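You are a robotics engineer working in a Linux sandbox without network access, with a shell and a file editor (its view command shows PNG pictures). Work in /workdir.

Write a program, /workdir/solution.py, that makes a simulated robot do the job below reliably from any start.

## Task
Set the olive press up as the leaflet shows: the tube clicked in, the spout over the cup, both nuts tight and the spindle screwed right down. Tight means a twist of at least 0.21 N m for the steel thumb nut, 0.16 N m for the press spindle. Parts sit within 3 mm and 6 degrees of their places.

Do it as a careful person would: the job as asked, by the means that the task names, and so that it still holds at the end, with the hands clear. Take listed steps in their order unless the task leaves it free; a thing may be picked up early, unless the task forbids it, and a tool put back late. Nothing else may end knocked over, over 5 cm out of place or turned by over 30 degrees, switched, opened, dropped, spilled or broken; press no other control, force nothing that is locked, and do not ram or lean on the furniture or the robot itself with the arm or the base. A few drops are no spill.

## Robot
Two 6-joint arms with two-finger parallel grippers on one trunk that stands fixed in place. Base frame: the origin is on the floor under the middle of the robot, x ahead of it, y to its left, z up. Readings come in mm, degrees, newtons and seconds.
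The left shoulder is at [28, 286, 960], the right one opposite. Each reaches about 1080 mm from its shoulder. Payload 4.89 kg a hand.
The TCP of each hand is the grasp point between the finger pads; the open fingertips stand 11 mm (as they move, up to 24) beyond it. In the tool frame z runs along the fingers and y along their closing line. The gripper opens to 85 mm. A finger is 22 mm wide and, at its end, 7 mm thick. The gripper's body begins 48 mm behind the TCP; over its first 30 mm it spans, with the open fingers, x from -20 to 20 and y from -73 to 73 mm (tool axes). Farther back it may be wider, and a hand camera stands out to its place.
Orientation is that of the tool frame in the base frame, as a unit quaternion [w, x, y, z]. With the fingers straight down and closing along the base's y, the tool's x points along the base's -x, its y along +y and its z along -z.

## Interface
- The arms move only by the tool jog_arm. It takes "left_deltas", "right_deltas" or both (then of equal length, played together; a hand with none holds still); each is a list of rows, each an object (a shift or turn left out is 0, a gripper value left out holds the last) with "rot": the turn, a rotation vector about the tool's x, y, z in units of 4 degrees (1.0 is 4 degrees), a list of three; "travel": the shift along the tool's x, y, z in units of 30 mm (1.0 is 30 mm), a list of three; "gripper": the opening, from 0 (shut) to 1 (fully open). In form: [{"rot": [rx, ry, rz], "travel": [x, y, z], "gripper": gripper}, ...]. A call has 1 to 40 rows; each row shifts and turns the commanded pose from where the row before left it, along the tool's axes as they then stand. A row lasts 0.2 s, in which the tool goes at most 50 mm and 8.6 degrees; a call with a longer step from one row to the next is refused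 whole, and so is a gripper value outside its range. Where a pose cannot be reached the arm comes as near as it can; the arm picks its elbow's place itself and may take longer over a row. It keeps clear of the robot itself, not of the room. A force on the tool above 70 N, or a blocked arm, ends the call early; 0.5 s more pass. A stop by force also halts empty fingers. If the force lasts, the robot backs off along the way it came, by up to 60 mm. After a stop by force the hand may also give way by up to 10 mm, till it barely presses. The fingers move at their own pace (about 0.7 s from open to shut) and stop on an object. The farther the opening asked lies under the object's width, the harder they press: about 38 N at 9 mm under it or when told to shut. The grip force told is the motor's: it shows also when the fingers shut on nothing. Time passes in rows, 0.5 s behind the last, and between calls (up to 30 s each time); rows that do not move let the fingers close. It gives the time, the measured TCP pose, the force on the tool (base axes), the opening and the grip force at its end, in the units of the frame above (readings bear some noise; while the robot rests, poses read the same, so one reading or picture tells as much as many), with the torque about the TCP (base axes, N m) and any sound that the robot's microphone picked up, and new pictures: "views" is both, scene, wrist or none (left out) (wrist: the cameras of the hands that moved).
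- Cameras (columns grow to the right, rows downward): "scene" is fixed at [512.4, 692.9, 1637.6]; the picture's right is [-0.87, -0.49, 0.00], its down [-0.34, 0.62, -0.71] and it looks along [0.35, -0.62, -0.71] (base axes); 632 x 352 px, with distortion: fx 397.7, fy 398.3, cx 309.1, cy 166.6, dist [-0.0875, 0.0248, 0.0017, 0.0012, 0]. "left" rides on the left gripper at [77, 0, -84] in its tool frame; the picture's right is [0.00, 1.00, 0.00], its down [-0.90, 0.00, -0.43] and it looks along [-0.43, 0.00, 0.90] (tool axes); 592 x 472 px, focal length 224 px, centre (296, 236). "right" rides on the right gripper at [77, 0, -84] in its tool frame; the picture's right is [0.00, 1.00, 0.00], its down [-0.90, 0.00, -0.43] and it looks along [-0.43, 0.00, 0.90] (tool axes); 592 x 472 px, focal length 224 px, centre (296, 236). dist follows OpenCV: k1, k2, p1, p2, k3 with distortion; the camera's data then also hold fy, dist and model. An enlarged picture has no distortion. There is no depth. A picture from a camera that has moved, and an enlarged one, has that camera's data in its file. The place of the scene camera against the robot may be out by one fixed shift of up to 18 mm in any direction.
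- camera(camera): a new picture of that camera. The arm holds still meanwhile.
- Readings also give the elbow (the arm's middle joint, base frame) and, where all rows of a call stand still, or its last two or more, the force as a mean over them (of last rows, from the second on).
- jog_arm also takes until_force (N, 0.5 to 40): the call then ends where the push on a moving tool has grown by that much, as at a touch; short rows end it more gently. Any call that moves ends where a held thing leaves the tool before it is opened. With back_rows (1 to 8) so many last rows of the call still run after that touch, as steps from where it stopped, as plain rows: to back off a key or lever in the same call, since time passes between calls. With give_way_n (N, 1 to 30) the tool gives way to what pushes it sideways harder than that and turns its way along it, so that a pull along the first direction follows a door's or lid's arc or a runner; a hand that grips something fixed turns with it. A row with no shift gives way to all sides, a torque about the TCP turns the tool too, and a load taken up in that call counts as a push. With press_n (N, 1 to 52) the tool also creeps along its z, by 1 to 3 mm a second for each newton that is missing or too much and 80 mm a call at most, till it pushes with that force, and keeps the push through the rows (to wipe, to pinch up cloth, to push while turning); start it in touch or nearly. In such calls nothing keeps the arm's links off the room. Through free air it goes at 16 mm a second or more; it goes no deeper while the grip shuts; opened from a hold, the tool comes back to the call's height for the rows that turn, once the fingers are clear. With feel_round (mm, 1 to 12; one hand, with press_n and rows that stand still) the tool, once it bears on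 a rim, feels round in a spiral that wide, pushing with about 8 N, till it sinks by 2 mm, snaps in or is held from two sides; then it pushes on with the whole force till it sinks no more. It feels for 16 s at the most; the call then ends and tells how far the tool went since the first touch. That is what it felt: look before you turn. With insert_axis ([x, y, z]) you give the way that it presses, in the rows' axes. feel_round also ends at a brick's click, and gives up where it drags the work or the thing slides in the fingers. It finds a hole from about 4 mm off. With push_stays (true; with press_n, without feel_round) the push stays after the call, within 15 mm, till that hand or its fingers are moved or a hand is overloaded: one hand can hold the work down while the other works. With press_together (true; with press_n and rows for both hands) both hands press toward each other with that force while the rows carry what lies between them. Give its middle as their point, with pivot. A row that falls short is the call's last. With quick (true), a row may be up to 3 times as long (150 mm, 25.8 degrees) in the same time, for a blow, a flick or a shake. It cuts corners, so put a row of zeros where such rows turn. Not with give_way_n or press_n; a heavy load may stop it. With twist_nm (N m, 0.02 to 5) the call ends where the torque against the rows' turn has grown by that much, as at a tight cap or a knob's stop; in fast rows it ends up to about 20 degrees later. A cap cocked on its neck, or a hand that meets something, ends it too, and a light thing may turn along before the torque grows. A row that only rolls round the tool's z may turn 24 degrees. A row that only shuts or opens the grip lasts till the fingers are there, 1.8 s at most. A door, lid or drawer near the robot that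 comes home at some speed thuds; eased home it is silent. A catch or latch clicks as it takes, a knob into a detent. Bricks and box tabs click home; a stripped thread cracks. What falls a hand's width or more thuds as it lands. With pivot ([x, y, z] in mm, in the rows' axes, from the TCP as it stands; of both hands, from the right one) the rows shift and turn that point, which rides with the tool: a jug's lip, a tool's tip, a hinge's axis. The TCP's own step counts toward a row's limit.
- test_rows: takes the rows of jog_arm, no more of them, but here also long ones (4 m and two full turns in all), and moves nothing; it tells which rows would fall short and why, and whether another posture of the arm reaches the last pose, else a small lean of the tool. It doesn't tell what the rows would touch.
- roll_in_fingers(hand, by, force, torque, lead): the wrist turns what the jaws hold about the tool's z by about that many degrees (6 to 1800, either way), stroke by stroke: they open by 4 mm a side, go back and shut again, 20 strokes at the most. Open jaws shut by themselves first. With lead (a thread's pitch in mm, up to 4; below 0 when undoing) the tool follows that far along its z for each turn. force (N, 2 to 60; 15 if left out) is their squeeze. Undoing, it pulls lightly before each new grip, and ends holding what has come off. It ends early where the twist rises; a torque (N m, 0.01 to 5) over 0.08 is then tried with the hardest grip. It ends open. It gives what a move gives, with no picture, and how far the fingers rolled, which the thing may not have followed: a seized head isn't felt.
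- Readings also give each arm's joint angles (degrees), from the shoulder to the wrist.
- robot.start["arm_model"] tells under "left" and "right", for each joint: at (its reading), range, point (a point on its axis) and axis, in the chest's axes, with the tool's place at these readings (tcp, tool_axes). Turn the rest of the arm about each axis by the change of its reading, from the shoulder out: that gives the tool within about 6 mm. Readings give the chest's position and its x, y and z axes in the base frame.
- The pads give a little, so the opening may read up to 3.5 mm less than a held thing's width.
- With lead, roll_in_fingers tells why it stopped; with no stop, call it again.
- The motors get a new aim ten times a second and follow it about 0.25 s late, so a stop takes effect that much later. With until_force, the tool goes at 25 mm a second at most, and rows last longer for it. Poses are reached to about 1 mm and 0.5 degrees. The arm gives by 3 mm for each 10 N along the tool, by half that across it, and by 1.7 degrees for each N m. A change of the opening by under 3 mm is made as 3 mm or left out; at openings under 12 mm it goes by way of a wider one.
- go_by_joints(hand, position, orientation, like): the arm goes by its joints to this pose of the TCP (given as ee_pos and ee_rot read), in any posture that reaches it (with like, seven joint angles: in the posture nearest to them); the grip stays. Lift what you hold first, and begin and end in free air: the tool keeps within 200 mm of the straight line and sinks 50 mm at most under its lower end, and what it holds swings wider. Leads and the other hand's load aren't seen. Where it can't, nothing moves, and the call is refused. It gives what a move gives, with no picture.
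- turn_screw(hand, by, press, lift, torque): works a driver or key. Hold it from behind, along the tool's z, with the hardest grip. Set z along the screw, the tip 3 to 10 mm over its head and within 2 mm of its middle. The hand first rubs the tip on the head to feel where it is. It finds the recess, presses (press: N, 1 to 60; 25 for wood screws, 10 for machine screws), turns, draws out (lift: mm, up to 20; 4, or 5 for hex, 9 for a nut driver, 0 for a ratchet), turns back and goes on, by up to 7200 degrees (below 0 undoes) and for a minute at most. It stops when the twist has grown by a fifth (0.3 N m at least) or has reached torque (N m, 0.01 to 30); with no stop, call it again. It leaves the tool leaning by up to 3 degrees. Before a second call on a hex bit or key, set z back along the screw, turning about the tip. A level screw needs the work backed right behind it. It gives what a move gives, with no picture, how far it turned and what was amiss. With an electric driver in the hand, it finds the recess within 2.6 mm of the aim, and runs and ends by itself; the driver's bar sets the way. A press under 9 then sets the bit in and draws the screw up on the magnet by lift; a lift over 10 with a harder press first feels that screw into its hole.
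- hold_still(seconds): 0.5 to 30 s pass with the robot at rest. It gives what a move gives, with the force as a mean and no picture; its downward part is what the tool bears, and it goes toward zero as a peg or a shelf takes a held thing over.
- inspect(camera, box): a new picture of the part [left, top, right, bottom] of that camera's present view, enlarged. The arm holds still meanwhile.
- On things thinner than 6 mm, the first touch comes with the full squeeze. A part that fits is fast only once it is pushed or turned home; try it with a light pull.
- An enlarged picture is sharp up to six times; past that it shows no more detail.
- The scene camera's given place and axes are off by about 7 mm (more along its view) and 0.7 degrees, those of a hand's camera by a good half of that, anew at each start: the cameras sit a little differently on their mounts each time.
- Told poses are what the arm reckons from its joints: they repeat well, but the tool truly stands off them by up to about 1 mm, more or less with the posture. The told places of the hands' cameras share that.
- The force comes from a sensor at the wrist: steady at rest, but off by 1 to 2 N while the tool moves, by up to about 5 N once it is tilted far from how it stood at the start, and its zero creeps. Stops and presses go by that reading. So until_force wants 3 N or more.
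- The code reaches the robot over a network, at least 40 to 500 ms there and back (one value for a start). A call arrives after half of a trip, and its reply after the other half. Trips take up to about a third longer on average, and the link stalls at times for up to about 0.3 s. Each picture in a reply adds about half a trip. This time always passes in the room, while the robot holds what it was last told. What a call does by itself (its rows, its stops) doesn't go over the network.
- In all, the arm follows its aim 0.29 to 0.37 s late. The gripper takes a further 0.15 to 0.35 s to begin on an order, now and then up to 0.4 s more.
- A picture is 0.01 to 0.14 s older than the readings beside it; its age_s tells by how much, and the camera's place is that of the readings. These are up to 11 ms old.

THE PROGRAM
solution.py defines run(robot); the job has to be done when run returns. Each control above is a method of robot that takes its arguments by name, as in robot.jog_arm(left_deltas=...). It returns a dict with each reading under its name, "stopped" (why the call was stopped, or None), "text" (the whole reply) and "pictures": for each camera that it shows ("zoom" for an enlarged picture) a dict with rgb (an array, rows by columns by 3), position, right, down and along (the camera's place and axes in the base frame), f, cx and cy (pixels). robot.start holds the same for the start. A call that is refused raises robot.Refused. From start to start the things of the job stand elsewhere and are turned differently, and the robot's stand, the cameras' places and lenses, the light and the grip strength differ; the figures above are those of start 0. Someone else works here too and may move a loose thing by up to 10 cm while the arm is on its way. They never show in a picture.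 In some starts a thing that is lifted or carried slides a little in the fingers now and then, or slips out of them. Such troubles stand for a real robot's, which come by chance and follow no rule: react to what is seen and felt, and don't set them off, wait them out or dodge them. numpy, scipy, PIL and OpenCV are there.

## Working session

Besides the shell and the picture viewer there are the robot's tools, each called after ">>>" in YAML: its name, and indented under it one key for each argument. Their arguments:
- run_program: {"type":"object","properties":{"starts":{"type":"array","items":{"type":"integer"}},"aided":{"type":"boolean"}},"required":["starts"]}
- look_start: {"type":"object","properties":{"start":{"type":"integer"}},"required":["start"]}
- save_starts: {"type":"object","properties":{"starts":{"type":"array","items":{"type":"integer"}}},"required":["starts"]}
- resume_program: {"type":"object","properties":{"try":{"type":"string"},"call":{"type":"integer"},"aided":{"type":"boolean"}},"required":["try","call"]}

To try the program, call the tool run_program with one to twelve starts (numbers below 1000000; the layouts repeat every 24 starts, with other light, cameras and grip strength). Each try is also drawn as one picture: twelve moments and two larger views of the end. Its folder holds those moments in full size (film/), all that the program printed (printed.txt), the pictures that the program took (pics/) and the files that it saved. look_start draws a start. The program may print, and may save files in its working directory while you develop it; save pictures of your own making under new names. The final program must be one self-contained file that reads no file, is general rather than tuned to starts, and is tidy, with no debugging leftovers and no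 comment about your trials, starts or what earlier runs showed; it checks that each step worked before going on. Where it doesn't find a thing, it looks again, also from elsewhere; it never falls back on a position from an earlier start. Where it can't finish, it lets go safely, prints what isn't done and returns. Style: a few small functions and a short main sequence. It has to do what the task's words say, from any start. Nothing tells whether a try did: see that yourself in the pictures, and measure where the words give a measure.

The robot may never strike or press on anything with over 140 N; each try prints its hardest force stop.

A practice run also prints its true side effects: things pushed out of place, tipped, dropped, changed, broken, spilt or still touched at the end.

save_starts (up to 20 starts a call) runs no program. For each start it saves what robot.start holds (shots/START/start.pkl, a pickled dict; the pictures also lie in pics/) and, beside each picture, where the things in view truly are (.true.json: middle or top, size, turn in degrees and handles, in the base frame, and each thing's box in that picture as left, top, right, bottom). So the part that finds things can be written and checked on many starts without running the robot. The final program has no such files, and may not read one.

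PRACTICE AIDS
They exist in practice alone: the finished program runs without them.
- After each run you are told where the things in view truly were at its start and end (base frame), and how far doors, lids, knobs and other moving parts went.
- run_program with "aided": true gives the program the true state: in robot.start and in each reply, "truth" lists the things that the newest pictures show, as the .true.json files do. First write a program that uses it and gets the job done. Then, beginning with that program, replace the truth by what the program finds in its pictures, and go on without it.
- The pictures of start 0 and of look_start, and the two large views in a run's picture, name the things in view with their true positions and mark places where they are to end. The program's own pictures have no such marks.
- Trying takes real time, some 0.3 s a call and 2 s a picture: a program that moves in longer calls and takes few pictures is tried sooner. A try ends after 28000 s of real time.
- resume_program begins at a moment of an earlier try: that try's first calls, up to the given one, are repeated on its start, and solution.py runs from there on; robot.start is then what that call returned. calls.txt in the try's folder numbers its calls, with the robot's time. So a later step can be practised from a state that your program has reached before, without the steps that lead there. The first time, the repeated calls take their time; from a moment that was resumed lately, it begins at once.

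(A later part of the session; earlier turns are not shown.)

```bash
cd /workdir && for s in 84 85 86 87 88 89 90 91 92 93 94 95; do echo "== $s"; grep -E "stroke .* True" runs/037_start$s/log.txt | cut -c1-110; grep -E "snap|click" runs/037_start$s/log.txt | cut -c1-140; done; cat runs/037_start84/printed.txt | head -20; ls runs/037_start84 | head -20
```

```text
== 84
[712 1479s] stroke 9.28 True -0.16 -0.02 [ 1.8 -1.  -0.9] [(870, -105, 936, 22, 0)]
[723 1491s] stroke 14.85 True 0.44 -0.07 [ 1.2 -1.1 -0.8] [(870, -105, 936, 16, 0)]
[885 1887s] stroke 6.03 True -0.16 -0.04 [-0.2 -0.2  1.2] [(870, -105, 936, 16, 0), (870, 105, 936, -96, 0)]
[895 1898s] stroke 12.62 True 0.41 -0.09 [-0.8  0.   0.7] [(870, -105, 936, 16, 0), (870, 105, 936, -102, 0)]
[1031 2246s] stroke 108.96 True -0.20 0.07 [-0.5 -0.6  1.1] [(871, 1, 932, 100, 0)]
[1040 2256s] stroke 9.46 True 1.23 0.02 [-0.3 -0.1  1.1] [(871, 1, 932, 88, 0)]
[169 344s]    TEXT heard: snap
[169 344s] click 12 [-0.8 -0.2 15.6] [-0.3  -0.05 -2.23] [ 0.25 -0.07 -0.97]
== 85
[663 1498s] stroke 6.34 True -0.29 -0.05 [ 0.4  0.2 -0.5] [(870, -155, 936, -111, 0)]
[671 1508s] stroke 8.41 True 0.42 -0.08 [ 0.2  0.4 -0.6] [(870, -155, 936, -113, 0)]
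[798 1861s] stroke 119.20 True 0.13 0.02 [ 1.2 -1.   1. ] [(870, -155, 936, -113, 0), (870, 55, 936, -14, 0)]
[806 1872s] stroke 9.46 True 0.39 -0.02 [ 1.2 -0.6  1.4] [(870, -155, 936, -113, 0), (870, 55, 936, -23, 0)]
[935 2228s] stroke 96.88 True -0.09 0.10 [ 0.4 -0.3 -0.8] [(870, -50, 932, 113, 0)]
[949 2246s] stroke 21.11 True 0.34 -0.02 [ 0.3  0.1 -0.6] [(870, -50, 932, 91, 0)]
[195 480s]    TEXT heard: snap
[195 480s] click 20 [-3.2  0.4 26.6] [ 0.08  0.41 -2.1 ] [ 0.41 -0.11 -0.91]
== 86
[591 1073s] stroke 82.55 True -0.02 7.21 [ 0.3  0.6 -0.2] [(870, -55, 944, -168, 0)]
[610 1100s] stroke 73.10 True -0.05 6.88 [ 0.5  1.1 -0.1] [(870, -55, 943, 94, 0)]
[629 1126s] stroke 63.19 True -0.05 6.58 [ 0.4  0.7 -0.3] [(870, -55, 943, 9, 0)]
[648 1151s] stroke 61.86 True -0.03 6.28 [-0.1  0.7  0. ] [(870, -55, 943, -77, 0)]
[667 1178s] stroke 74.44 True -0.03 5.94 [0.4 0.4 0.2] [(870, -55, 942, -176, 0)]
[686 1204s] stroke 61.94 True 0.00 5.64 [-0.1  0.6  0.5] [(870, -55, 942, 100, 0)]
[705 1229s] stroke 64.82 True -0.01 5.33 [-0.1  0.7  0. ] [(870, -55, 942, 12, 0)]
[724 1257s] stroke 74.47 True -0.03 4.99 [0.2 0.8 0.4] [(870, -55, 941, -88, 0)]
[743 1284s] stroke 76.32 True -0.04 4.64 [0.  0.8 0.1] [(870, -55, 941, 171, 0)]
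[762 1309s] stroke 67.94 True -0.00 4.32 [0.2 0.9 0.4] [(870, -55, 941, 77, 0)]
[781 1335s] stroke 65.63 True -0.04 4.01 [-0.1  1.  -0.1] [(870, -55, 940, -15, 0)]
[800 1360s] stroke 59.16 True -0.06 3.72 [-0.1  0.6 -0.2] [(870, -55, 940, -99, 0)]
[819 1387s] stroke 71.27 True -0.04 3.39 [ 0.3  0.7 -0.2] [(870, -55, 940, 163, 0)]
[838 1413s] stroke 72.29 True -0.02 3.06 [ 0.5  0.8 -0.2] [(870, -55, 940, 66, 0)]
[857 1439s] stroke 70.34 True -0.06 2.73 [0.5 1.  0. ] [(870, -55, 939, -28, 0)]
[876 1465s] stroke 73.54 True -0.02 2.39 [0.3 0.9 0.1] [(870, -55, 939, -125, 0)]
[895 1491s] stroke 64.67 True -0.01 2.09 [ 0.4  0.8 -0.2] [(870, -55, 939, 146, 0)]
[914 1518s] stroke 81.68 True -0.02 1.72 [0.2 0.9 0.2] [(870, -55, 938, 39, 0)]
[933 1545s] stroke 71.43 True -0.01 1.39 [ 0.2  1.1 -0.1] [(870, -55, 938, -55, 0)]
[952 1570s] stroke 61.90 True -0.04 1.09 [ 0.4  1.4 -0.3] [(870, -55, 938, -140, 0)]
[971 1599s] stroke 62.38 True -0.04 0.79 [0.3 0.8 0.2] [(870, -55, 937, 134, 0)]
[990 1628s] stroke 62.10 True -0.02 0.49 [ 0.2  1.1 -0.3] [(870, -55, 937, 46, 0)]
[1009 1658s] stroke 62.35 True -0.05 0.20 [ 0.   1.1 -0.2] [(870, -55, 937, -43, 0)]
[1028 1681s] stroke 19.15 True -0.09 0.05 [0.5 1.1 0.1] [(870, -55, 936, -90, 0)]
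[1039 1693s] stroke 15.08 True 0.45 -0.01 [ 0.3  1.3 -0.1] [(870, -55, 936, -91, 0)]
[1171 2035s] stroke 2.82 True -0.18 -0.03 [-1.6  0.9 -0.5] [(870, -55, 936, -91, 0), (870, 155, 936, 163, 0)]
[1178 2043s] stroke 6.67 True 0.33 -0.06 [-1.7  0.3 -0.3] [(870, -55, 936, -91, 0), (870, 155, 936, 158, 0)]
[1186 2052s] stroke 8.30 True 0.42 -0.10 [-1.2  0.6 -0.2] [(870, -55, 936, -91, 0), (870, 155, 936, 156, 0)]
[1317 2399s] stroke 110.87 True -0.29 0.08 [-1.7  0.3 -0.1] [(869, 49, 932, 100, 0)]
[1325 2409s] stroke 9.26 True 0.32 0.02 [-2.2  0.3  0.4] [(869, 49, 932, 90, 0)]
[182 331s]    TEXT heard: snap
[182 331s] click 20 [-3.1  2.3 27.8] [ 0.39  0.36 -2.13] [ 0.25 -0.07 -0.97]
== 87
[564 1087s] stroke 119.76 True -0.03 7.08 [-0.4  0.7  0.1] [(870, -105, 944, 128, 0)]
[587 1133s] stroke 114.31 True -0.02 6.19 [-0.7  0.3 -0.8] [(870, -105, 943, -133, 0)]
[606 1164s] stroke 120.01 True 0.05 5.69 [-0.4  0.1 -0.8] [(870, -105, 942, 84, 0)]
[625 1194s] stroke 105.29 True -0.05 5.24 [-0.2  0.2 -0.7] [(870, -105, 942, -45, 0)]
[652 1254s] stroke 119.79 True -0.00 3.91 [-0.4  0.  -0.1] [(870, -105, 940, -67, 0)]
[671 1286s] stroke 119.30 True -0.04 3.42 [0.3 0.5 0. ] [(870, -105, 940, 150, 0)]
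[694 1331s] stroke 119.43 True 0.01 2.50 [-0.4  0.7 -0.5] [(870, -105, 939, -117, 0)]
[721 1390s] stroke 119.51 True -0.04 1.17 [ 0.2  0.4 -0.2] [(870, -105, 938, -147, 0)]
[744 1444s] stroke 101.91 True -0.02 0.32 [ 0.   0.8 -0.2] [(870, -105, 937, -38, 0)]
[763 1472s] stroke 50.18 True -0.25 0.07 [-0.2  0.5 -0.1] [(870, -105, 936, -111, 0)]
[769 1480s] stroke 4.33 True 0.39 0.03 [ 0.   0.1 -0.2] [(870, -105, 936, -116, 0)]
[892 1813s] stroke 119.57 True -0.02 0.01 [-0.3  1.   0.6] [(870, -105, 936, -116, 0), (870, 105, 936, -51, 0)
[900 1822s] stroke 8.99 True 0.43 -0.03 [-0.4  0.4  0.7] [(870, -105, 936, -116, 0), (870, 105, 936, -60, 0)]
[972 1961s] stroke 99.77 True -0.03 11.45 [ 0.1  0.1 -0.6] [(870, 0, 943, -9, 0)]
[991 1991s] stroke 99.16 True -0.02 10.76 [ 0.1  0.6 -0.1] [(870, 0, 942, -130, 0)]
[1010 2021s] stroke 101.50 True -0.02 10.07 [ 0.6  0.8 -0.3] [(870, 0, 941, 108, 0)]
[1029 2051s] stroke 97.66 True -0.02 9.39 [ 0.2  0.6 -0.1] [(870, 0, 941, -8, 0)]
[1048 2081s] stroke 108.51 True -0.05 8.66 [ 0.6  0.5 -0.1] [(870, 0, 940, -139, 0)]
[1067 2110s] stroke 95.18 True -0.05 8.00 [ 0.2  1.1 -0.9] [(870, 0, 939, 102, 0)]
[1086 2139s] stroke 93.17 True -0.05 7.35 [ 0.1  0.8 -0.3] [(870, 0, 939, -15, 0)]
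[1105 2169s] stroke 103.24 True -0.06 6.64 [1.4 0.7 0.4] [(870, 0, 938, -134, 0)]
[1124 2199s] stroke 92.26 True -0.01 6.00 [ 0.6  1.3 -0.2] [(870, 0, 938, 117, 0)]
[1143 2228s] stroke 96.71 True -0.00 5.33 [0.4 0.8 0.3] [(870, 0, 937, -5, 0)]
[1162 2258s] stroke 92.45 True -0.04 4.69 [0.5 1.2 0.5] [(870, 0, 936, -122, 0)]
[1181 2288s] stroke 100.59 True -0.05 4.00 [0.4 1.  0.1] [(870, 0, 936, 110, 0)]
[1200 2317s] stroke 98.54 True -0.02 3.32 [0.8 0.7 0.2] [(870, 0, 935, -9, 0)]
[1219 2346s] stroke 97.85 True -0.01 2.64 [1.1 1.  0.8] [(870, 0, 934, -129, 0)]
[1238 2376s] stroke 102.68 True -0.00 1.94 [0.5 1.1 0. ] [(870, 0, 934, 106, 0)]
[1257 2405s] stroke 104.78 True -0.01 1.23 [0.4 0.8 0.3] [(870, 0, 933, -15, 0)]
[1276 2438s] stroke 85.61 True -0.03 0.62 [0.2 1.1 0.2] [(870, 0, 932, -117, 0)]
[1295 2471s] stroke 96.32 True -0.12 -0.05 [0.4 1.3 0.1] [(870, 0, 932, 114, 0)]
[1310 2488s] stroke 23.23 True 0.37 -0.18 [0.6 1.4 0.5] [(870, 0, 932, 91, 0)]
[163 336s]    TEXT heard: snap
[163 336s] click 12 [-1.5  0.4 15.2] [-0.35 -0.11 -2.4 ] [ 0.41 -0.11 -0.91]
== 88
[633 1354s] stroke 11.64 True -0.26 -0.03 [-0.7 -0.1  0. ] [(870, -105, 936, 79, 0)]
[644 1367s] stroke 14.91 True 0.40 -0.08 [-0.7 -0.2 -0.5] [(870, -105, 936, 76, 0)]
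[705 1482s] stroke 100.48 True -0.03 6.73 [ 2.3  0.5 -0.2] [(870, -105, 936, 76, 0), (870, 105, 943, 153, 0)]
[728 1524s] stroke 109.65 True -0.04 5.85 [ 2.2  0.7 -0.6] [(870, -105, 936, 76, 0), (870, 105, 942, -103, 0)]
[775 1651s] stroke 119.70 True -0.03 2.44 [ 2.3  0.4 -0.6] [(870, -105, 936, 76, 0), (870, 105, 939, 0, 0)]
[814 1762s] stroke 77.71 True -0.09 0.01 [ 2.3  0.4 -0.2] [(870, -105, 936, 76, 0), (870, 105, 936, 13, 0)]
[833 1783s] stroke 4.40 True 0.00 -0.10 [ 2.3  1.4 -0.1] [(870, -105, 936, 76, 0), (870, 105, 936, -1, 0)]
[838 1790s] stroke 3.28 True 0.43 -0.14 [2.4 0.6 0. ] [(870, -105, 936, 76, 0), (870, 105, 936, -1, 0)]
[904 1905s] stroke 76.45 True -0.03 11.58 [ 3.5  0.7 -0.1] [(869, 0, 943, 13, 0)]
[923 1932s] stroke 71.64 True -0.01 11.04 [3.7 1.  0.1] [(869, 0, 942, -83, 0)]
[942 1958s] stroke 62.65 True 0.00 10.56 [2.7 1.3 0.1] [(869, 0, 942, -176, 0)]
[961 1984s] stroke 73.03 True -0.04 10.02 [3.4 1.5 0.2] [(869, 0, 941, 77, 0)]
[980 2014s] stroke 98.63 True -0.03 9.35 [ 3.3  1.3 -0.2] [(869, 0, 941, -46, 0)]
[999 2040s] stroke 68.86 True -0.03 8.83 [2.9 1.4 0.1] [(869, 0, 940, -139, 0)]
[1018 2066s] stroke 67.54 True -0.05 8.33 [2.9 1.2 0.4] [(869, 0, 940, 118, 0)]
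[1037 2093s] stroke 79.29 True -0.02 7.75 [3.4 1.3 0.1] [(869, 0, 939, 11, 0)]
[1056 2118s] stroke 55.56 True -0.01 7.31 [ 2.7  0.9 -0.3] [(869, 0, 939, -70, 0)]
[1075 2145s] stroke 64.94 True -0.05 6.82 [ 2.5  0.9 -0.3] [(869, 0, 938, -155, 0)]
[1094 2172s] stroke 72.27 True -0.03 6.29 [2.7 1.3 0. ] [(869, 0, 938, 114, 0)]
[1113 2202s] stroke 97.21 True -0.04 5.62 [ 3.3  1.3 -0.2] [(869, 0, 937, -8, 0)]
[1132 2229s] stroke 86.55 True -0.02 5.00 [ 2.7  0.9 -0.4] [(869, 0, 936, -117, 0)]
[1151 2257s] stroke 76.14 True -0.03 4.45 [ 3.1  0.9 -0.5] [(869, 0, 936, 134, 0)]
[1170 2286s] stroke 82.51 True -0.09 3.86 [ 2.8  0.9 -0.7] [(869, 0, 935, 29, 0)]
[1189 2312s] stroke 73.92 True -0.01 3.32 [ 2.6  1.  -0.5] [(869, 0, 935, -68, 0)]
[1208 2340s] stroke 83.31 True -0.05 2.72 [ 2.7  1.3 -0.1] [(869, 0, 934, -173, 0)]
[1227 2367s] stroke 67.95 True -0.04 2.21 [2.7 1.7 0. ] [(869, 0, 934, 94, 0)]
[1246 2393s] stroke 73.90 True -0.04 1.67 [ 2.5  1.3 -0.1] [(869, 0, 933, -8, 0)]
[1265 2421s] stroke 70.60 True -0.03 1.14 [2.  1.4 0.1] [(869, 0, 933, -101, 0)]
[1284 2453s] stroke 75.20 True -0.05 0.60 [ 2.1  1.7 -0.2] [(869, 0, 932, 170, 0)]
[1303 2480s] stroke 42.86 True -0.13 0.23 [ 2.7  1.3 -0.1] [(869, 0, 932, 107, 0)]
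[1316 2494s] stroke 18.72 True 0.49 0.12 [ 2.3  1.5 -0.2] [(869, 0, 932, 88, 0)]
[171 379s]    TEXT heard: snap
[171 379s] click 16 [-1.6  1.4 22. ] [ 0.4   0.1  -2.73] [ 0.25 -0.07 -0.97]
== 89
[733 1550s] stroke 10.86 True -0.27 -0.04 [ 0.7 -0.7  0.6] [(870, -105, 936, -160, 0)]
[744 1564s] stroke 14.79 True 0.40 -0.09 [ 0.1 -0.7  0.9] [(870, -105, 936, -164, 0)]
[826 1753s] stroke 120.00 True -0.01 4.58 [ 0.8 -0.2  0.2] [(870, -105, 936, -164, 0), (870, 105, 941, 90, 0)]
[857 1825s] stroke 107.44 True -0.03 2.88 [1.  0.  0.1] [(870, -105, 936, -164, 0), (870, 105, 939, -46, 0)]
[876 1855s] stroke 120.03 True -0.02 2.38 [ 1.2 -0.3 -0.1] [(870, -105, 936, -164, 0), (870, 105, 939, 170, 0)
[915 1957s] stroke 59.81 True -0.19 0.01 [-0.1 -0.7  0.3] [(870, -105, 936, -164, 0), (870, 105, 936, -150, 0)
[923 1967s] stroke 8.79 True 0.36 -0.03 [ 1.  -0.4  0.8] [(870, -105, 936, -164, 0), (870, 105, 936, -158, 0)]
[985 2082s] stroke 117.13 True -0.04 11.35 [ 0.5 -1.8  0. ] [(869, 1, 943, -27, 0)]
[1004 2110s] stroke 86.59 True -0.00 10.74 [ 1.4  0.2 -0.1] [(869, 1, 942, -140, 0)]
[1023 2142s] stroke 119.71 True -0.01 9.94 [ 0.6 -0.4 -0.2] [(869, 1, 941, 66, 0)]
[1042 2171s] stroke 86.03 True -0.02 9.33 [ 0.6 -1.1  0.6] [(869, 1, 941, -56, 0)]
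[1061 2201s] stroke 119.00 True -0.03 8.54 [0.9 0.  1.2] [(869, 1, 940, 150, 0)]
[1080 2232s] stroke 113.62 True -0.03 7.77 [ 0.7 -0.5  0.6] [(869, 1, 939, 13, 0)]
[1099 2262s] stroke 102.33 True -0.02 7.07 [ 0.9  0.9 -0.2] [(869, 1, 938, -115, 0)]
[1118 2293s] stroke 110.62 True -0.02 6.33 [0.7 0.2 0.7] [(869, 1, 938, 99, 0)]
[1137 2322s] stroke 93.06 True -0.10 5.68 [ 0.3 -0.1  0.6] [(869, 1, 937, -27, 0)]
[1156 2350s] stroke 89.54 True -0.05 5.05 [ 0.5 -0.8  0.8] [(869, 1, 936, -144, 0)]
[1175 2380s] stroke 91.91 True -0.02 4.41 [0.  0.7 0.4] [(869, 1, 936, 95, 0)]
[1194 2412s] stroke 119.61 True 0.02 3.61 [0.3 0.  0.1] [(869, 1, 935, -53, 0)]
[1213 2441s] stroke 93.36 True -0.02 2.96 [-0.1  0.3  0.8] [(869, 1, 934, 177, 0)]
[1236 2484s] stroke 110.03 True -0.06 1.56 [-0.2 -0.8  0.8] [(870, 1, 933, -80, 0)]
[1255 2514s] stroke 92.72 True -0.01 0.91 [-0.1 -0.4  0.2] [(870, 1, 932, 154, 0)]
[1274 2541s] stroke 22.34 True -0.25 0.66 [ 0.2 -0.7  0.9] [(870, 1, 932, 104, 0)]
[1282 2550s] stroke 8.70 True 0.32 0.60 [ 0.2 -0.6  1.2] [(870, 1, 932, 94, 0)]
[173 370s]    TEXT heard: snap
[173 370s] click 12 [-1.8  2.2 13.6] [-0.23  0.18 -2.93] [ 0.25 -0.07 -0.97]
== 90
[762 1842s] stroke 112.84 True -0.25 0.03 [ 0.3 -0.6  0.3] [(870, -105, 936, -21, 0)]
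[777 1863s] stroke 23.00 True 0.30 -0.05 [ 0.6 -0.8 -0.4] [(870, -105, 936, -24, 0)]
[783 1872s] stroke 4.80 True 0.38 -0.08 [ 0.5 -1.3  0.2] [(870, -105, 936, -26, 0)]
[917 2261s] stroke 5.45 True -0.19 -0.03 [ 0.2 -1.7 -1. ] [(870, -105, 936, -26, 0), (870, 105, 936, -95, 0)]
[928 2278s] stroke 14.42 True 0.43 -0.08 [-0.1 -1.1 -0.3] [(870, -105, 936, -26, 0), (870, 105, 936, -104, 0)]
[1032 2503s] stroke 109.75 True -0.01 10.73 [ 0.2 -1.6 -1.2] [(870, 1, 942, 160, 0)]
[1051 2540s] stroke 119.28 True -0.05 9.93 [ 0.4 -1.2 -1. ] [(870, 1, 941, 7, 0)]
[1070 2577s] stroke 119.81 True -0.02 9.14 [ 0.7 -1.8 -1. ] [(870, 1, 940, -149, 0)]
[1089 2614s] stroke 119.75 True -0.04 8.34 [ 0.2 -1.3 -1.1] [(870, 1, 940, 65, 0)]
[1108 2650s] stroke 102.90 True -0.06 7.64 [ 0.  -1.4 -1.1] [(870, 1, 939, -72, 0)]
[1127 2685s] stroke 100.90 True -0.05 6.95 [-0.3 -1.9 -1.4] [(870, 1, 938, 169, 0)]
[1146 2721s] stroke 98.88 True -0.05 6.27 [ 0.4 -1.4 -1.5] [(870, 1, 938, 51, 0)]
[1165 2757s] stroke 117.02 True -0.00 5.49 [-0.2 -1.2 -0.6] [(870, 1, 937, -87, 0)]
[1184 2795s] stroke 119.65 True -0.05 4.69 [ 0.3 -1.  -1.4] [(870, 1, 936, 125, 0)]
[1203 2830s] stroke 102.62 True -0.01 3.99 [-0.1 -1.8 -1.1] [(870, 1, 935, -12, 0)]
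[1222 2868s] stroke 119.32 True -0.05 3.20 [-0.1 -1.2 -1.2] [(870, 1, 935, -149, 0)]
[1241 2905s] stroke 119.24 True -0.02 2.40 [-0.5 -1.3 -0.9] [(870, 1, 934, 66, 0)]
[1264 2956s] stroke 115.92 True 0.03 0.96 [ 0.9 -1.6 -0.9] [(870, 1, 932, 154, 0)]
[1283 2992s] stroke 69.54 True -0.08 0.44 [-0.2 -1.8 -1.2] [(870, 1, 932, 55, 0)]
[1298 3014s] stroke 22.80 True 0.32 0.31 [ 0.3 -1.1 -0.6] [(870, 1, 932, 30, 0)]
[321 769s]    TEXT heard: snap
[321 769s] click 20 [-1.5  1.1 25.6] [ 0.58 -0.27 -3.1 ] [ 0.41 -0.11 -0.91]
== 91
[616 1287s] stroke 117.06 True -0.19 0.01 [ 1.  -0.1  0. ] [(870, -205, 936, -71, 0)]
[622 1295s] stroke 4.83 True 0.38 -0.03 [ 0.6 -0.5 -0.3] [(870, -205, 936, -77, 0)]
[749 1627s] stroke 8.25 True -0.32 -0.03 [-1.   0.1 -1.5] [(870, -205, 936, -77, 0), (870, 5, 936, 37, 0)]
[757 1636s] stroke 8.85 True 0.38 -0.07 [-1.  -0.2 -1. ] [(870, -205, 936, -77, 0), (870, 5, 936, 35, 0)]
[886 1968s] stroke 105.66 True -0.16 0.12 [0.2 0.8 0.5] [(870, -100, 932, -75, 0)]
[898 1982s] stroke 15.37 True 1.33 0.03 [0.7 0.6 0.3] [(870, -100, 932, -90, 0)]
[170 357s]    TEXT heard: snap
[170 357s] click 16 [-3.6  1.9 20.5] [-0.2  -0.21 -2.17] [ 0.55 -0.15 -0.82]
== 92
[697 1383s] stroke 117.92 True -0.21 0.00 [-0.3  1.  -0.1] [(870, -155, 936, 18, 0)]
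[703 1389s] stroke 4.88 True 0.40 -0.03 [ 0.1  0.7 -0.3] [(870, -155, 936, 13, 0)]
[833 1711s] stroke 7.79 True -0.38 -0.02 [-0.5 -1.6  0.7] [(870, -155, 936, 16, 0), (870, 55, 936, -174, 0)]
[841 1720s] stroke 8.63 True 0.36 -0.06 [-0.5 -1.1  0.9] [(870, -155, 936, 16, 0), (870, 55, 936, -174, 0)]
[1013 2109s] stroke 108.36 True -0.22 0.10 [0.2 1.4 0.2] [(870, -50, 932, 102, 0)]
[1023 2119s] stroke 12.69 True 0.60 0.03 [-0.2  1.7 -0.1] [(870, -50, 932, 89, 0)]
[173 337s]    TEXT heard: snap
[173 337s] click 20 [-2.2  0.1 24.9] [-0.08  0.27 -2.  ] [ 0.41 -0.11 -0.91]
== 93
[622 1395s] stroke 115.88 True -0.27 0.02 [ 1.5  0.1 -0.9] [(870, -155, 936, 79, 0)]
[627 1402s] stroke 2.72 True 0.41 -0.02 [ 1.1 -0.1 -1.3] [(870, -155, 936, 75, 0)]
[755 1765s] stroke 107.69 True -0.28 0.04 [-1.9  0.6 -0.9] [(870, -155, 936, 75, 0), (870, 55, 936, 26, 0)]
[760 1772s] stroke 2.70 True 0.39 0.00 [-1.3  0.2 -1.4] [(870, -155, 936, 75, 0), (870, 55, 936, 22, 0)]
[891 2135s] stroke 100.32 True -0.13 0.12 [ 2.1  0.  -1.6] [(870, -50, 932, 109, 0)]
[903 2152s] stroke 16.74 True 0.42 0.03 [ 1.7  0.1 -1.1] [(870, -50, 932, 92, 0)]
[166 376s]    TEXT heard: snap
[166 376s] click 12 [-0.2  0.1 17.2] [-0.67 -0.12 -0.6 ] [ 0.41 -0.11 -0.91]
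== 94
[704 1488s] stroke 109.99 True -0.22 0.04 [ 0.1 -0.2  0.2] [(870, -155, 936, 117, 0)]
[719 1506s] stroke 22.69 True 0.39 -0.04 [-0.1  0.   0.5] [(870, -155, 936, 112, 0)]
[845 1844s] stroke 14.29 True -0.24 -0.04 [-0.1  0.8  1. ] [(870, -155, 936, 112, 0), (870, 55, 936, 31, 0)]
[858 1860s] stroke 19.12 True 0.37 -0.11 [0.  0.1 0.5] [(870, -155, 936, 112, 0), (870, 55, 936, 26, 0)]
[970 2092s] stroke 119.71 True -0.05 8.00 [0.1 0.1 0. ] [(870, -50, 939, 90, 0)]
[1001 2162s] stroke 119.87 True -0.05 5.20 [ 0.2 -0.3 -0.5] [(870, -50, 937, -52, 0)]
[1048 2291s] stroke 46.19 True -0.22 0.16 [-0.1 -0.2 -0.5] [(870, -50, 932, 104, 0)]
[1055 2300s] stroke 6.98 True 0.27 0.10 [ 0.6 -0.2 -0.3] [(870, -50, 932, 97, 0)]
[1062 2308s] stroke 6.19 True 0.81 0.05 [ 0.2 -0.3 -0.2] [(870, -50, 932, 89, 0)]
[215 463s]    TEXT heard: snap
[215 463s] click 12 [-2.9  1.9 15.2] [ 0.37 -0.45 -2.  ] [ 0.41 -0.11 -0.91]
== 95
[666 1550s] stroke 15.34 True -0.28 -0.03 [ 1.  -0.6 -0.1] [(870, -55, 936, 121, 0)]
[678 1567s] stroke 16.20 True 0.38 -0.09 [ 1.  -0.5  0.5] [(870, -55, 936, 119, 0)]
[812 1954s] stroke 119.10 True -0.09 0.02 [-0.7  1.4  0. ] [(870, -55, 936, 119, 0), (870, 155, 936, 136, 0)]
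[820 1966s] stroke 8.90 True 0.44 -0.01 [-0.5  2.1 -0.3] [(870, -55, 936, 119, 0), (870, 155, 936, 127, 0)]
[949 2351s] stroke 107.78 True -0.14 0.11 [-0.6  1.8  0.3] [(870, 49, 932, 103, 0)]
[959 2365s] stroke 13.01 True 0.45 0.04 [-0.4  1.4  0.3] [(870, 49, 932, 89, 0)]
[185 436s]    TEXT heard: snap
[185 436s] click 16 [-2.3  1.  20.3] [ 0.49  0.01 -2.43] [ 0.25 -0.07 -0.97]
Mishap: the right arm did not get through (stopped in row 6 (right hand): the held thing left the tool; the commanded pose is now the measured one).
Mishap: the right arm did not get through (stopped in row 5 (right hand): the held thing left the tool; the commanded pose is now the measured one).
Mishap: the right arm did not get through (stopped in row 9 (right hand): the held thing left the tool; the commanded pose is now the measured one).
The press is set up.
calls.txt
f0031_round.jpg
f0031_round.pkl
f0035_round.jpg
f0035_round.pkl
f0042_round.jpg
f0042_round.pkl
f0043_look_cup.jpg
f0043_look_cup.pkl
f0047_look_cup.jpg
f0047_look_cup.pkl
f0059_hold_cup.jpg
f0059_hold_cup.pkl
f0076_seat_cup.jpg
f0076_seat_cup.pkl
f0082_round.jpg
f0082_round.pkl
f0083_look_pan.jpg
f0083_look_pan.pkl
f0087_look_pan.jpg
```

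```bash
cd /workdir && sed -n '/STATE 1cup/,/STATE 2pan/p' runs/037_start94/log.txt | grep -v "   down" | cut -c1-220; echo; sed -n '/STATE 1cup/,/STATE 2pan/p' runs/037_start90/log.txt | grep -v "   down" | cut -c1-220; ls runs/037_start94 | grep pan; ls runs/037_start90 | grep pan; grep -h -o '"name": "spindle block"[^}]*' shots/18/pics/*.true.json | cut -c1-200
```

```text
[73 165s] STATE 1cup
[81 174s] round left tube [729. 365.] 0.60; beam [1030.  254.] 0.58; pan [760. 234.] 0.29; spindle [942. 614.] 0.16;
[82 174s] closer pan [762.77 224.68 740.  ] 0.5030833
[82 174s] plan pan left plan_move 85.84 [ -1.  47.  79. 127.  90. -22.] [ 20.  61.  42. 102.  90.  70.]
[87 192s] seen pan [ 0.66 -0.89  0.    0.   -0.    1.87] 0.44679195
[90 198s] grip pan 2.40 [-0.6 -1.1  0.6]
[95 208s] hold pan [ 8.65  1.25  0.13 -1.29  0.09 -7.78] 0.70
[105 227s] lower [ 0.22  0.59 -0.31] [-0.4 -0.2  6.5] [-0.1  0. ]
[113 241s] sits pan [ -0.38   0.86  -0.15  -0.05   0.02 -17.78] 0.74 [(862, -60, 822, -36, 0)]
[113 241s] PRINT Mishap: the pan does not sit right.
[113 241s] TROUBLE the pan does not sit right [(862, -60, 822, -36, 0)]
[113 241s] STATE stray113
[114 244s] aim off [0.28 1.78 0.07 0.38 0.01 0.12]
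[120 250s] round right nut [ 645. -330.] 0.57; mat [ 893. -437.] 0.57; mat [ 934. -338.] 0.54; nut [ 672. -387.] 0.52; mat [ 951. -291.] 0.51; spindle [ 672. -462.] 0.42; mat [ 910. -387.] 0.37; block [ 743. -288.] 0.33;
[124 267s] round left tube [729. 365.] 0.56; beam [1030.  254.] 0.47;
[134 300s] stray pan 72 [865. -54. 826.] -> [864.47 -55.18 822.4 ] [-0. -0.  1.] 0.94 [(862, -60, 822, -36, 0)]
[134 300s] sits pan [-0.61  0.77  0.43  0.12 -0.16 53.69] 0.94 [(862, -60, 822, -36, 0)]
[134 300s] plan pan right plan_move 64.89 [ 16.  53.  57. 110.  90. -87.] [ 20.  61.  42. 103.  90. -30.]
[140 334s] grip pan 4.50 [-0.6  0.   0.3]
[145 340s] hold pan [ 0.01  1.8   0.44 -1.51 -0.26  0.24] 0.85
[155 358s] lower [ 0.04 -0.39 -0.01] [ 0.  -0.1  7. ] [ 0.07 -0.15]
[162 369s] sits pan [-0.33 -1.09  0.16 -0.09 -0.16 -0.23] 0.90 [(856, -50, 822, -90, 0)]
[162 369s] STATE 2pan

[78 209s] STATE 1cup
[84 219s] round left pan [720. 222.] 0.81; beam [945. 278.] 0.77; tube [704. 406.] 0.65; spindle [934. 661.] 0.17;
[85 219s] closer pan [730.05 222.79 740.  ] 0.96625
[85 219s] plan pan left plan_move 85.59 [  2.  36. 102. 138.  90.  59.] [ 17.  57.  50. 106.  90.  67.]
[89 242s] seen pan [ 1.49  2.28  0.   -0.01  0.   -0.11] 0.8645655
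[94 253s] grip pan 4.40 [ 1.2  0.6 -0.2]
[99 262s] hold pan [-4.54 -0.02  3.32 -1.55 -1.89  4.85] 0.84
[112 289s] lower [-0.4  -0.58 -1.67] [-2.9  1.5 10.1] [-0.1  -0.42]
[119 303s] sits pan [-1.73 -2.46  0.71  0.13 -0.08  0.5 ] 0.90 [(855, -1, 822, -90, 0)]
[119 303s] PRINT Mishap: the pan does not sit right.
[119 303s] TROUBLE the pan does not sit right [(855, -1, 822, -90, 0)]
[119 303s] STATE stray119
[127 316s] round right nut [ 817. -224.] 0.87; nut [ 707. -408.] 0.81; mat [ 936. -369.] 0.72; mat [ 947. -318.] 0.67; mat [ 956. -267.] 0.62; block [ 693. -256.] 0.62; mat [ 966. -216.] 0.58; spindle [ 784. -444.] 0.43;
[131 342s] round left beam [944. 279.] 0.75; tube [704. 406.] 0.63; spindle [935. 657.] 0.19;
[131 342s] aim off [ 1.43  0.02  0.71  0.01 -0.   -0.11]
[140 375s] stray pan 72 [868.   6. 826.] -> [858.94  -2.79 821.81] [0.01 0.01 1.  ] 0.82 [(855, -1, 822, -90, 0)]
[140 375s] sits pan [-2.57 -2.46 -0.26 -0.3   0.45  0.21] 0.82 [(855, -1, 822, -90, 0)]
[140 375s] plan pan left plan_move 64.20 [ 17.  57.  50. 106.  90.  67.] [ 17.  57.  50. 106.  90.  67.]
[148 414s] grip pan 3.90 [3.7 1.7 0.8]
[153 421s] hold pan [-4.42 -0.51  2.26 -0.75 -1.14  2.27] 0.90
[162 440s] lower [-0.13  0.03 -2.29] [-1.4  0.   7.5] [-0.23 -0.02]
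[169 454s] sits pan [-1.2  -1.63  0.4   0.12 -0.09  0.53] 0.89 [(855, 0, 822, -90, 0)]
[169 454s] STATE 2pan
f0082_look_pan.jpg
f0082_look_pan.pkl
f0087_look_pan.jpg
f0087_look_pan.pkl
f0095_hold_pan.jpg
f0095_hold_pan.pkl
f0113_seat_pan.jpg
f0113_seat_pan.pkl
f0113_watch_pan.pkl
f0134_examine_pan.jpg
f0134_examine_pan.pkl
f0145_hold_pan.jpg
f0145_hold_pan.pkl
f0162_seat_pan.jpg
f0162_seat_pan.pkl
state_2pan.pkl
f0085_look_pan.jpg
f0085_look_pan.pkl
f0089_look_pan.jpg
f0089_look_pan.pkl
f0099_hold_pan.jpg
f0099_hold_pan.pkl
f0119_seat_pan.jpg
f0119_seat_pan.pkl
f0119_watch_pan.pkl
f0140_examine_pan.jpg
f0140_examine_pan.pkl
f0153_hold_pan.jpg
f0153_hold_pan.pkl
f0169_seat_pan.jpg
f0169_seat_pan.pkl
state_2pan.pkl
```

View /workdir/runs/037_start94/f0082_look_pan.jpg

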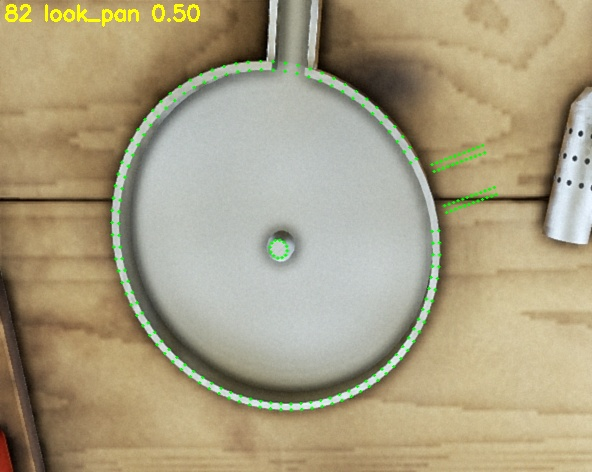

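View /workdir/runs/037_start94/f0113_seat_pan.jpg

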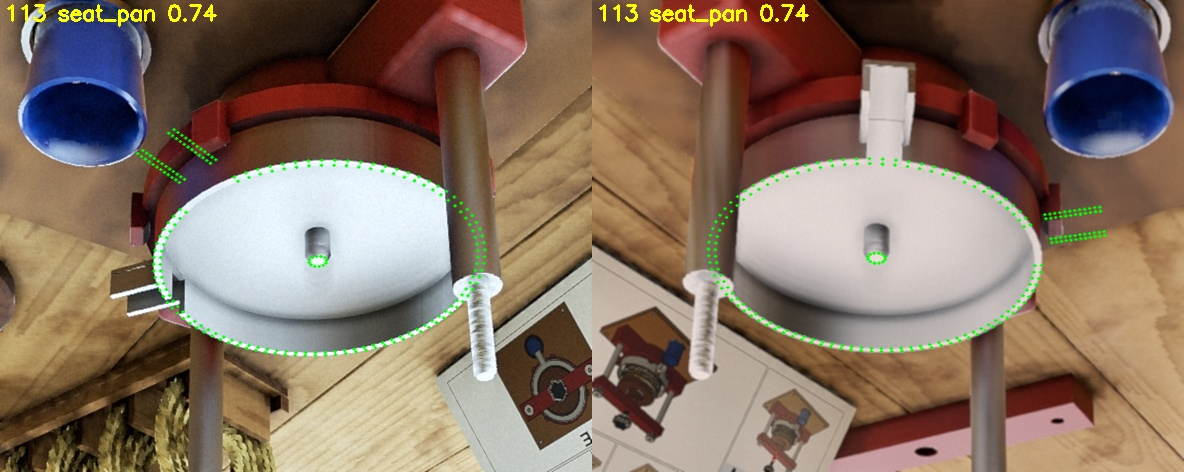

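```bash
cd /workdir && cat src/32_fit.py src/36_find.py; sed -n 1,60p src/34_shapes.py; cat dev/lib.py
```

```text
# ---------------------------------------------------------------- fitting outlines to pictures
# An outline is an array of rows (point, tangent, tint). The tint is how the colour on the left of
# the edge differs from that on its right, as the camera sees it; with ANY, every contrast counts.

ANY, LIGHT, DARK, STEEL = (0, 0, 0), (0.3, 0.5, 0.8), (-0.58, -0.58, -0.58), (-0.3, 0.1, 0.95)
BLUE, BLACK, BROWN = (-0.75, -0.6, -0.2), (-0.85, -0.5, -0.1), (-0.7, -0.65, -0.3)
RED, OLIVE = (0.1, -0.95, -0.2), (-1.0, 1.7, -0.9)


def ring(radius, z=0, count=48):
    angles = np.arange(count) * 2 * np.pi / count
    return np.c_[radius * np.cos(angles), radius * np.sin(angles), np.full(count, z)]


def rectangle(x, y, z=0):
    corners = np.array([(x, -y, z), (x, y, z), (-x, y, z), (-x, -y, z)])
    return np.vstack([segment(a, b, count=int(norm(b - a) / 5))[:, :3] for a, b in zip(corners, np.roll(corners, -1, 0))])


def segment(start, end, tint=ANY, count=12):
    points = np.linspace(start, end, 2 * count + 1)[1::2]
    return np.c_[points, np.tile([*unit(np.subtract(end, start)), *tint], (count, 1))]


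def loop(points, tint=ANY):
    return np.c_[points, unit(np.roll(points, -1, 0) - np.roll(points, 1, 0)), np.tile(tint, (len(points), 1))]


def circle(radius, z, tint=ANY, x=0, y=0, count=48):
    return loop(ring(radius, z, count) + (x, y, 0), tint)


def backwards(edges):
    return edges * (1, 1, 1, -1, -1, -1, 1, 1, 1)


def near_side(edges, eye):
    """Which edges of an anticlockwise loop about the z axis lie on the side that faces the eye."""
    return np.cross(eye - edges[:, :3], edges[:, 3:6])[:, 2] > 0


def clear_of(edges, eye, radius, z):
    """Which of the edges below a round plate about the z axis are not hidden by it."""
    towards = eye - edges[:, :3]
    return (eye[2] < z) | (norm((edges[:, :3] + towards * (z - edges[:, 2:3]) / towards[:, 2:])[:, :2]) > radius)


def silhouette(eye, cloud, tint, count=72):
    """The outline of the convex body that a cloud of points spans."""
    rays = cloud - eye
    ahead = unit(rays.mean(axis=0))
    across = unit(np.cross(ahead, (0.6, 0.5, 0.62)))
    flat = rays @ np.c_[across, np.cross(across, ahead)] / (rays @ ahead)[:, None]
    hull = cv2.convexHull(flat.astype(np.float32), returnPoints=False).ravel()
    hull = np.r_[hull, hull[0]]
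    way = np.r_[0, np.cumsum(norm(np.diff(flat[hull], axis=0)))]
    stations = np.linspace(0, way[-1], count, endpoint=False)
    return loop(np.column_stack([np.interp(stations, way, values) for values in cloud[hull].T]), tint)


@functools.lru_cache
def lathe(*profile):
    """The cloud of a body of revolution; its profile is made of (radius, z)."""
    return np.vstack([ring(radius, z, 72) for radius, z in profile])


def find_edges(picture, outline, pose, reach):
    """For each point of an outline in view: the point, the edge found near it, its normal and its contrast."""
    edges = outline(carry(inverse(pose), picture.camera[:3, 3]))
    edges = edges[picture.shows(carry(pose, edges[:, :3]))]
    if not len(edges):
        return np.empty((0, 3)), np.empty((0, 2)), np.empty((0, 2)), np.empty(0)
    points = carry(pose, edges[:, :3])
    pixels, size = picture.project(points), picture.pixel_size(points)
    along = unit(picture.project(carry(pose, edges[:, :3] + 0.1 * edges[:, 3:6])) - pixels)
    inward = along[:, ::-1] * (1, -1)
    width = np.maximum(reach / size, 1.5)[:, None]
    offsets = np.arange(-math.ceil(1.5 * width.max()) - 3, math.ceil(1.5 * width.max()) + 3.1, 0.5)
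    lines = pixels[:, None] + offsets[:, None] * inward[:, None]
    colours = sum(picture.sample(lines + step * along[:, None]) for step in (-1.5, 0, 1.5)) / 3
    slope = gaussian_filter1d(colours, 2, axis=1, order=1) / np.sqrt(colours.mean(axis=(1, 2), keepdims=True) + 20)
    tints = edges[:, None, 6:]
    response = np.where(norm(tints) > 0, np.maximum(np.sum(slope * tints, axis=2), 0), 0.7 * norm(slope))
    peaks = (response >= np.roll(response, 1, axis=1)) & (response > np.roll(response, -1, axis=1))
    scores = (response * peaks * np.exp(-(offsets / width) ** 2))[:, 1:-1]
    best, row = scores.argmax(axis=1) + 1, np.arange(len(edges))
    before, top, after = (response[row, best + i] for i in (-1, 0, 1))
    found = offsets[best] + 0.25 * (after - before) / np.maximum(2 * top - before - after, 1e-6)
    return edges[:, :3], pixels + found[:, None] * inward, inward * size[:, None], top * (scores.max(axis=1) > 0)


def fit(outline, pictures, place, stiffness, reaches):
    """Finds the parameters for which an outline, at place(parameters, picture), lies on the pictures' edges.

    Each parameter is drawn towards zero with its stiffness. Also gives the share of points that match.
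    """
    def misses(parameters):
        return np.concatenate([
            np.sum((picture.project(carry(place(parameters, picture), points)) - found) * normals, axis=1)
            for picture, (points, found, normals, _) in zip(pictures, matches)])

    def cost(parameters):
        miss = misses(parameters)
        return np.r_[weights * miss / (1 + (3 * miss / reach) ** 2) ** 0.45, stiffness * parameters]

    parameters, stiffness = np.zeros(len(stiffness)), np.array(stiffness)
    for reach in reaches:
        matches = [find_edges(picture, outline, place(parameters, picture), reach) for picture in pictures]
        contrast = np.concatenate([match[3] for match in matches])
        if len(contrast) < 12:
            return parameters, 0.0
        weights = np.minimum(contrast / 0.3, 1)
        parameters = least_squares(cost, parameters, max_nfev=15).x
    tolerance = np.maximum(0.8, np.concatenate([norm(match[2]) for match in matches]))
    return parameters, float(np.mean((abs(misses(parameters)) < tolerance) & (contrast > 0.08)))


# ---------------------------------------------------------------- finding things by their colours
# For each tint, the range of its (brightness, greyness, rosiness), all measured against the table's wood.

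COLOURS = {
    STEEL: ((0.1, 0.16, -0.2), (9, 0.9, 0.15)),
    BLUE: ((-9, 1.25, -9), (0, 9, 9)),
    BLACK: ((-1.4, 0.5, -0.2), (0.1, 1.45, 0.2)),
    RED: ((-9, -9, 0.15), (9, 0.9, 9)),
    BROWN: ((-1.1, 0.09, 0.05), (-0.05, 0.6, 0.25)),
    OLIVE: ((-9, -9, -9), (9, 0.35, -0.07)),
    DARK: ((-9, -9, -9), (-0.7, 9, 9)),
}
SOFTNESS = (0.2, 0.1, 0.05)
TABLE_TOP = np.array([(x, y, TABLE) for x in range(580, 1100, 3) for y in range(-690, 690, 3)])


def wood_colour(picture):
    points = TABLE_TOP[::67]
    points = points[picture.shows(points) & (abs(points[:, 0] - 830) < 200) & (abs(abs(points[:, 1]) - 400) < 200)]
    return np.median(picture.sample(picture.project(points)[None])[0], axis=0)


def likeness(picture, tint):
    """How well each pixel has the colour of this tint, from 0 to 1."""
    red, green, blue = np.moveaxis(np.log((cv2.GaussianBlur(picture.rgb, (0, 0), 0.8) + 10) / (picture.wood + 10)), -1, 0)
    bright, cool = (red + green + blue) / 3, blue - red
    features = np.dstack([bright, cool - 0.45 * bright, red - green + 0.45 * cool])
    low, high = COLOURS[tint]
    inside = np.minimum(features - low, high - features) / SOFTNESS
    return np.clip(inside.min(axis=2) + 0.5, 0, 1).astype(np.float32)


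def colour_match(picture, outline, pose, shifts=np.zeros((1, 3)), stride=1):
    """For each shift of the pose: how far the outline has its own colours inside it and others outside."""
    eye = picture.camera[:3, 3]
    edges = outline(carry(inverse(pose), eye))[::stride]
    marks = []
    for tint in COLOURS:
        own = edges[np.all(edges[:, 6:] == tint, axis=1)]
        if len(own):
            points = carry(pose, own[:, :3])
            inward = unit(np.cross(eye - points, own[:, 3:6] @ pose[:3, :3].T))
            outside, *inside = (picture.sample(picture.project(shifts[:, None] + points + depth * inward), likeness(picture, tint))
                                for depth in (-3.5, 1.5, 4, 7))
            marks.append(np.max(inside, axis=0) - outside)
    return np.hstack(marks).mean(axis=1)


def search(picture, part, area, count):
    """The poses in which a part may be resting in an area of the table, the likeliest first."""
    image = likeness(picture, part.tint)
    size = int(4 * part.bounds(np.eye(4))[1] / picture.pixel_size(area.mean(axis=0)))
    patches = cv2.dilate(image, np.ones((11, 11))) - cv2.blur(image, (size, size))
    found = []
    for rest, yaws in (entry for entry in part.rests if entry[1]):
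        tops = area + (0, 0, np.max(carry(rest, part.balls[:, :3])[:, 2] + part.balls[:, 3]))
        strength = [picture.sample(piece[None], patches)[0] for piece in np.array_split(picture.project(tops), 8)]
        strong = np.concatenate(strength) > 0.45
        spots = area[strong][picture.shows(tops[strong])]
        cells = np.unique(spots // 60, axis=0, return_inverse=True)[1].ravel()
        for cell in set(cells):
            group = spots[cells == cell]
            middle = group.mean(axis=0)
            marks = np.array([colour_match(picture, part.outline, shift(*middle) @ spin('z', yaw) @ rest, group - middle, 3)
                              for yaw in yaws])
            found += [(mark, spot, rest, yaws[i]) for mark, i, spot in zip(marks.max(axis=0), marks.argmax(axis=0), group) if mark > 0.25]
    best = []
    for _, spot, rest, yaw in sorted(found, key=lambda entry: -entry[0]):
        if len(best) < count and all(norm(spot - better) > 25 for better, _ in best):
            best.append((spot, shift(*spot) @ spin('z', yaw) @ rest))
    return [pose for _, pose in best]


# ---------------------------------------------------------------- the press and its parts
# The press's frame lies on the floor under its middle, with the cup's ring towards -x. A part's frame
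# lies in the middle of its underside as it is to be fitted, with z up; the pan's spout is towards -x.
# Mats and disc go either way up, so theirs lies in their very middle.

TABLE, BOARD, BED, PAN_FLOOR, SHOULDERS, BEAM_TOP, STUD_TOPS = 740.0, 754.0, 810.0, 814.0, 904.0, 928.0, 940.0
POSTS, RING_X = (-105.0, 105.0), -117.0
RACK_TOP, SLOT_PITCH = 784.0, 52.0
TABLE_EDGE = 570.0
TABLE_BLOCK = (950, 0, 0, 400, 900, 0, TABLE)


def press_outline(eye):
    return np.vstack([circle(80, BED, (0.7, 0, 0.7), count=96),
                      circle(28.3, BOARD + 4, LIGHT, RING_X), circle(24.3, BOARD + 4, DARK, RING_X),
                      *(circle(5, BOARD + 1, LIGHT, -145, y, 16) for y in (-120, 120)),
                      *(circle(9, SHOULDERS, LIGHT, 0, y, 16) for y in POSTS)])


def bed_outline(eye):
    return np.vstack([silhouette(eye, lathe((80, BED - 10), (80, BED)), RED, 48), circle(28.3, BOARD + 4, STEEL, RING_X)])


def cup_outline(eye):
    return np.vstack([circle(26.5, 46), circle(24, 46, BLUE), silhouette(eye, lathe((20.5, 0), (22, 2), (26.5, 46)), BLUE)])


def cup_body(eye):
    """Its outline from any side."""
    mouth, foot = circle(26.5, 46), circle(20.5, 0)
    rings = [mouth, circle(24, 46)] if eye[2] > 46 else [foot] if eye[2] < 0 else []
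    return np.vstack([*rings, silhouette(eye, lathe((20.5, 0), (22, 2), (26.5, 46)), BLUE)])


def pan_outline(eye):
    rim = np.vstack([circle(75, 24, STEEL, count=90), circle(72, 24, count=90)])
    spout = [segment((-104, -10.5, 16), (-78, -10.5, 16), STEEL), segment((-78, 10.5, 16), (-104, 10.5, 16), STEEL),
             *(segment((-104, y, 16), (-78, y, 16)) for y in (-7.5, 7.5))]
    return np.vstack([rim[(rim[:, 0] > 0) | (abs(rim[:, 1]) > 12)], *spout, circle(4, 19, count=12)])


def tube_outline(eye, tint=STEEL):
    facing = [angle for angle in range(0, 360, 30) if math.cos(math.radians(angle - bearing(eye))) > 0.7]
    dots = [loop(carry(spin('z', angle) @ shift(11, 0, z) @ spin('y', 90), ring(1.2, count=4)), DARK)
            for angle in facing for z in (24, 34, 44)]
    return np.vstack([silhouette(eye, lathe((10.4, 0), (10.4, 53.5), (5.2, 62)), tint), *dots])


def mat_outline(eye):
    return silhouette(eye, lathe((55, -4.3), (58, -3), (59.2, 0), (58, 3), (55, 4.3)), OLIVE, 90)


def mat_far_side(eye):
    """The part of its outline that neither the pan's wall hides nor the mat below blurs."""
    edges = mat_outline(eye)
    return edges[unit(edges[:, :2]) @ unit(eye[:2]) < 0.25]


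def disc_outline(eye, tint=STEEL):
    """Its rim, which is all that stands out while it is on edge."""
import glob,pickle,sys,json
sys.path.insert(0,'/workdir/dev')
from mont import mont
exec(''.join(open(f).read() for f in sorted(glob.glob('/workdir/src/*.py'))))
np.set_printoptions(suppress=True,precision=2,linewidth=170)
def P(d):
    p=Picture.__new__(Picture); p.__dict__.update(d); p.rgb=p.rgb.astype(np.float32); return p
def draw(pic,outline,pose,scale=1,im=None,col=(0,255,0),crop=False):
    if im is None: im=cv2.resize(pic.rgb[...,::-1].astype(np.uint8),None,fx=scale,fy=scale,interpolation=cv2.INTER_CUBIC)
    e=outline(carry(inverse(pose),pic.camera[:3,3])); X=carry(pose,e[:,:3]); s=pic.shows(X)
    U=(pic.project(X)+0.5)*scale-0.5
    for u,k in zip(U,s):
        cv2.circle(im,tuple(int(round(a*8)) for a in np.clip(u,-999,9999)),8,col if k else (255,0,255),-1,cv2.LINE_AA,3)
    if crop:
        a=np.maximum(U.min(0)-crop,0).astype(int); b=(U.max(0)+crop).astype(int); im=im[a[1]:b[1],a[0]:b[0]]
    return im
exec('def truth_poses'+open('/workdir/dev/harness.py').read().split('def truth_poses')[1].split('def new_cell')[0])
def startpic(s,side):
    d=pickle.load(open(f'/workdir/shots/{s}/start.pkl','rb')); p=Picture(d['pictures'][side],np.eye(4),np.empty((0,4))); return p
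def log(*a): print(*(f'{x:.2f}' if isinstance(x,float) else x for x in a))
_ST={}
exec('def load_state'+open('/workdir/dev/harness.py').read().split('def load_state')[1].split('def truth_poses')[0])
def state(p): return load_state(type('R',(),{})(),p)
def shot(pat):
    ps,T,data=pickle.load(open(glob.glob(pat)[0],'rb')); return [P(p) for p in ps],T,data
```

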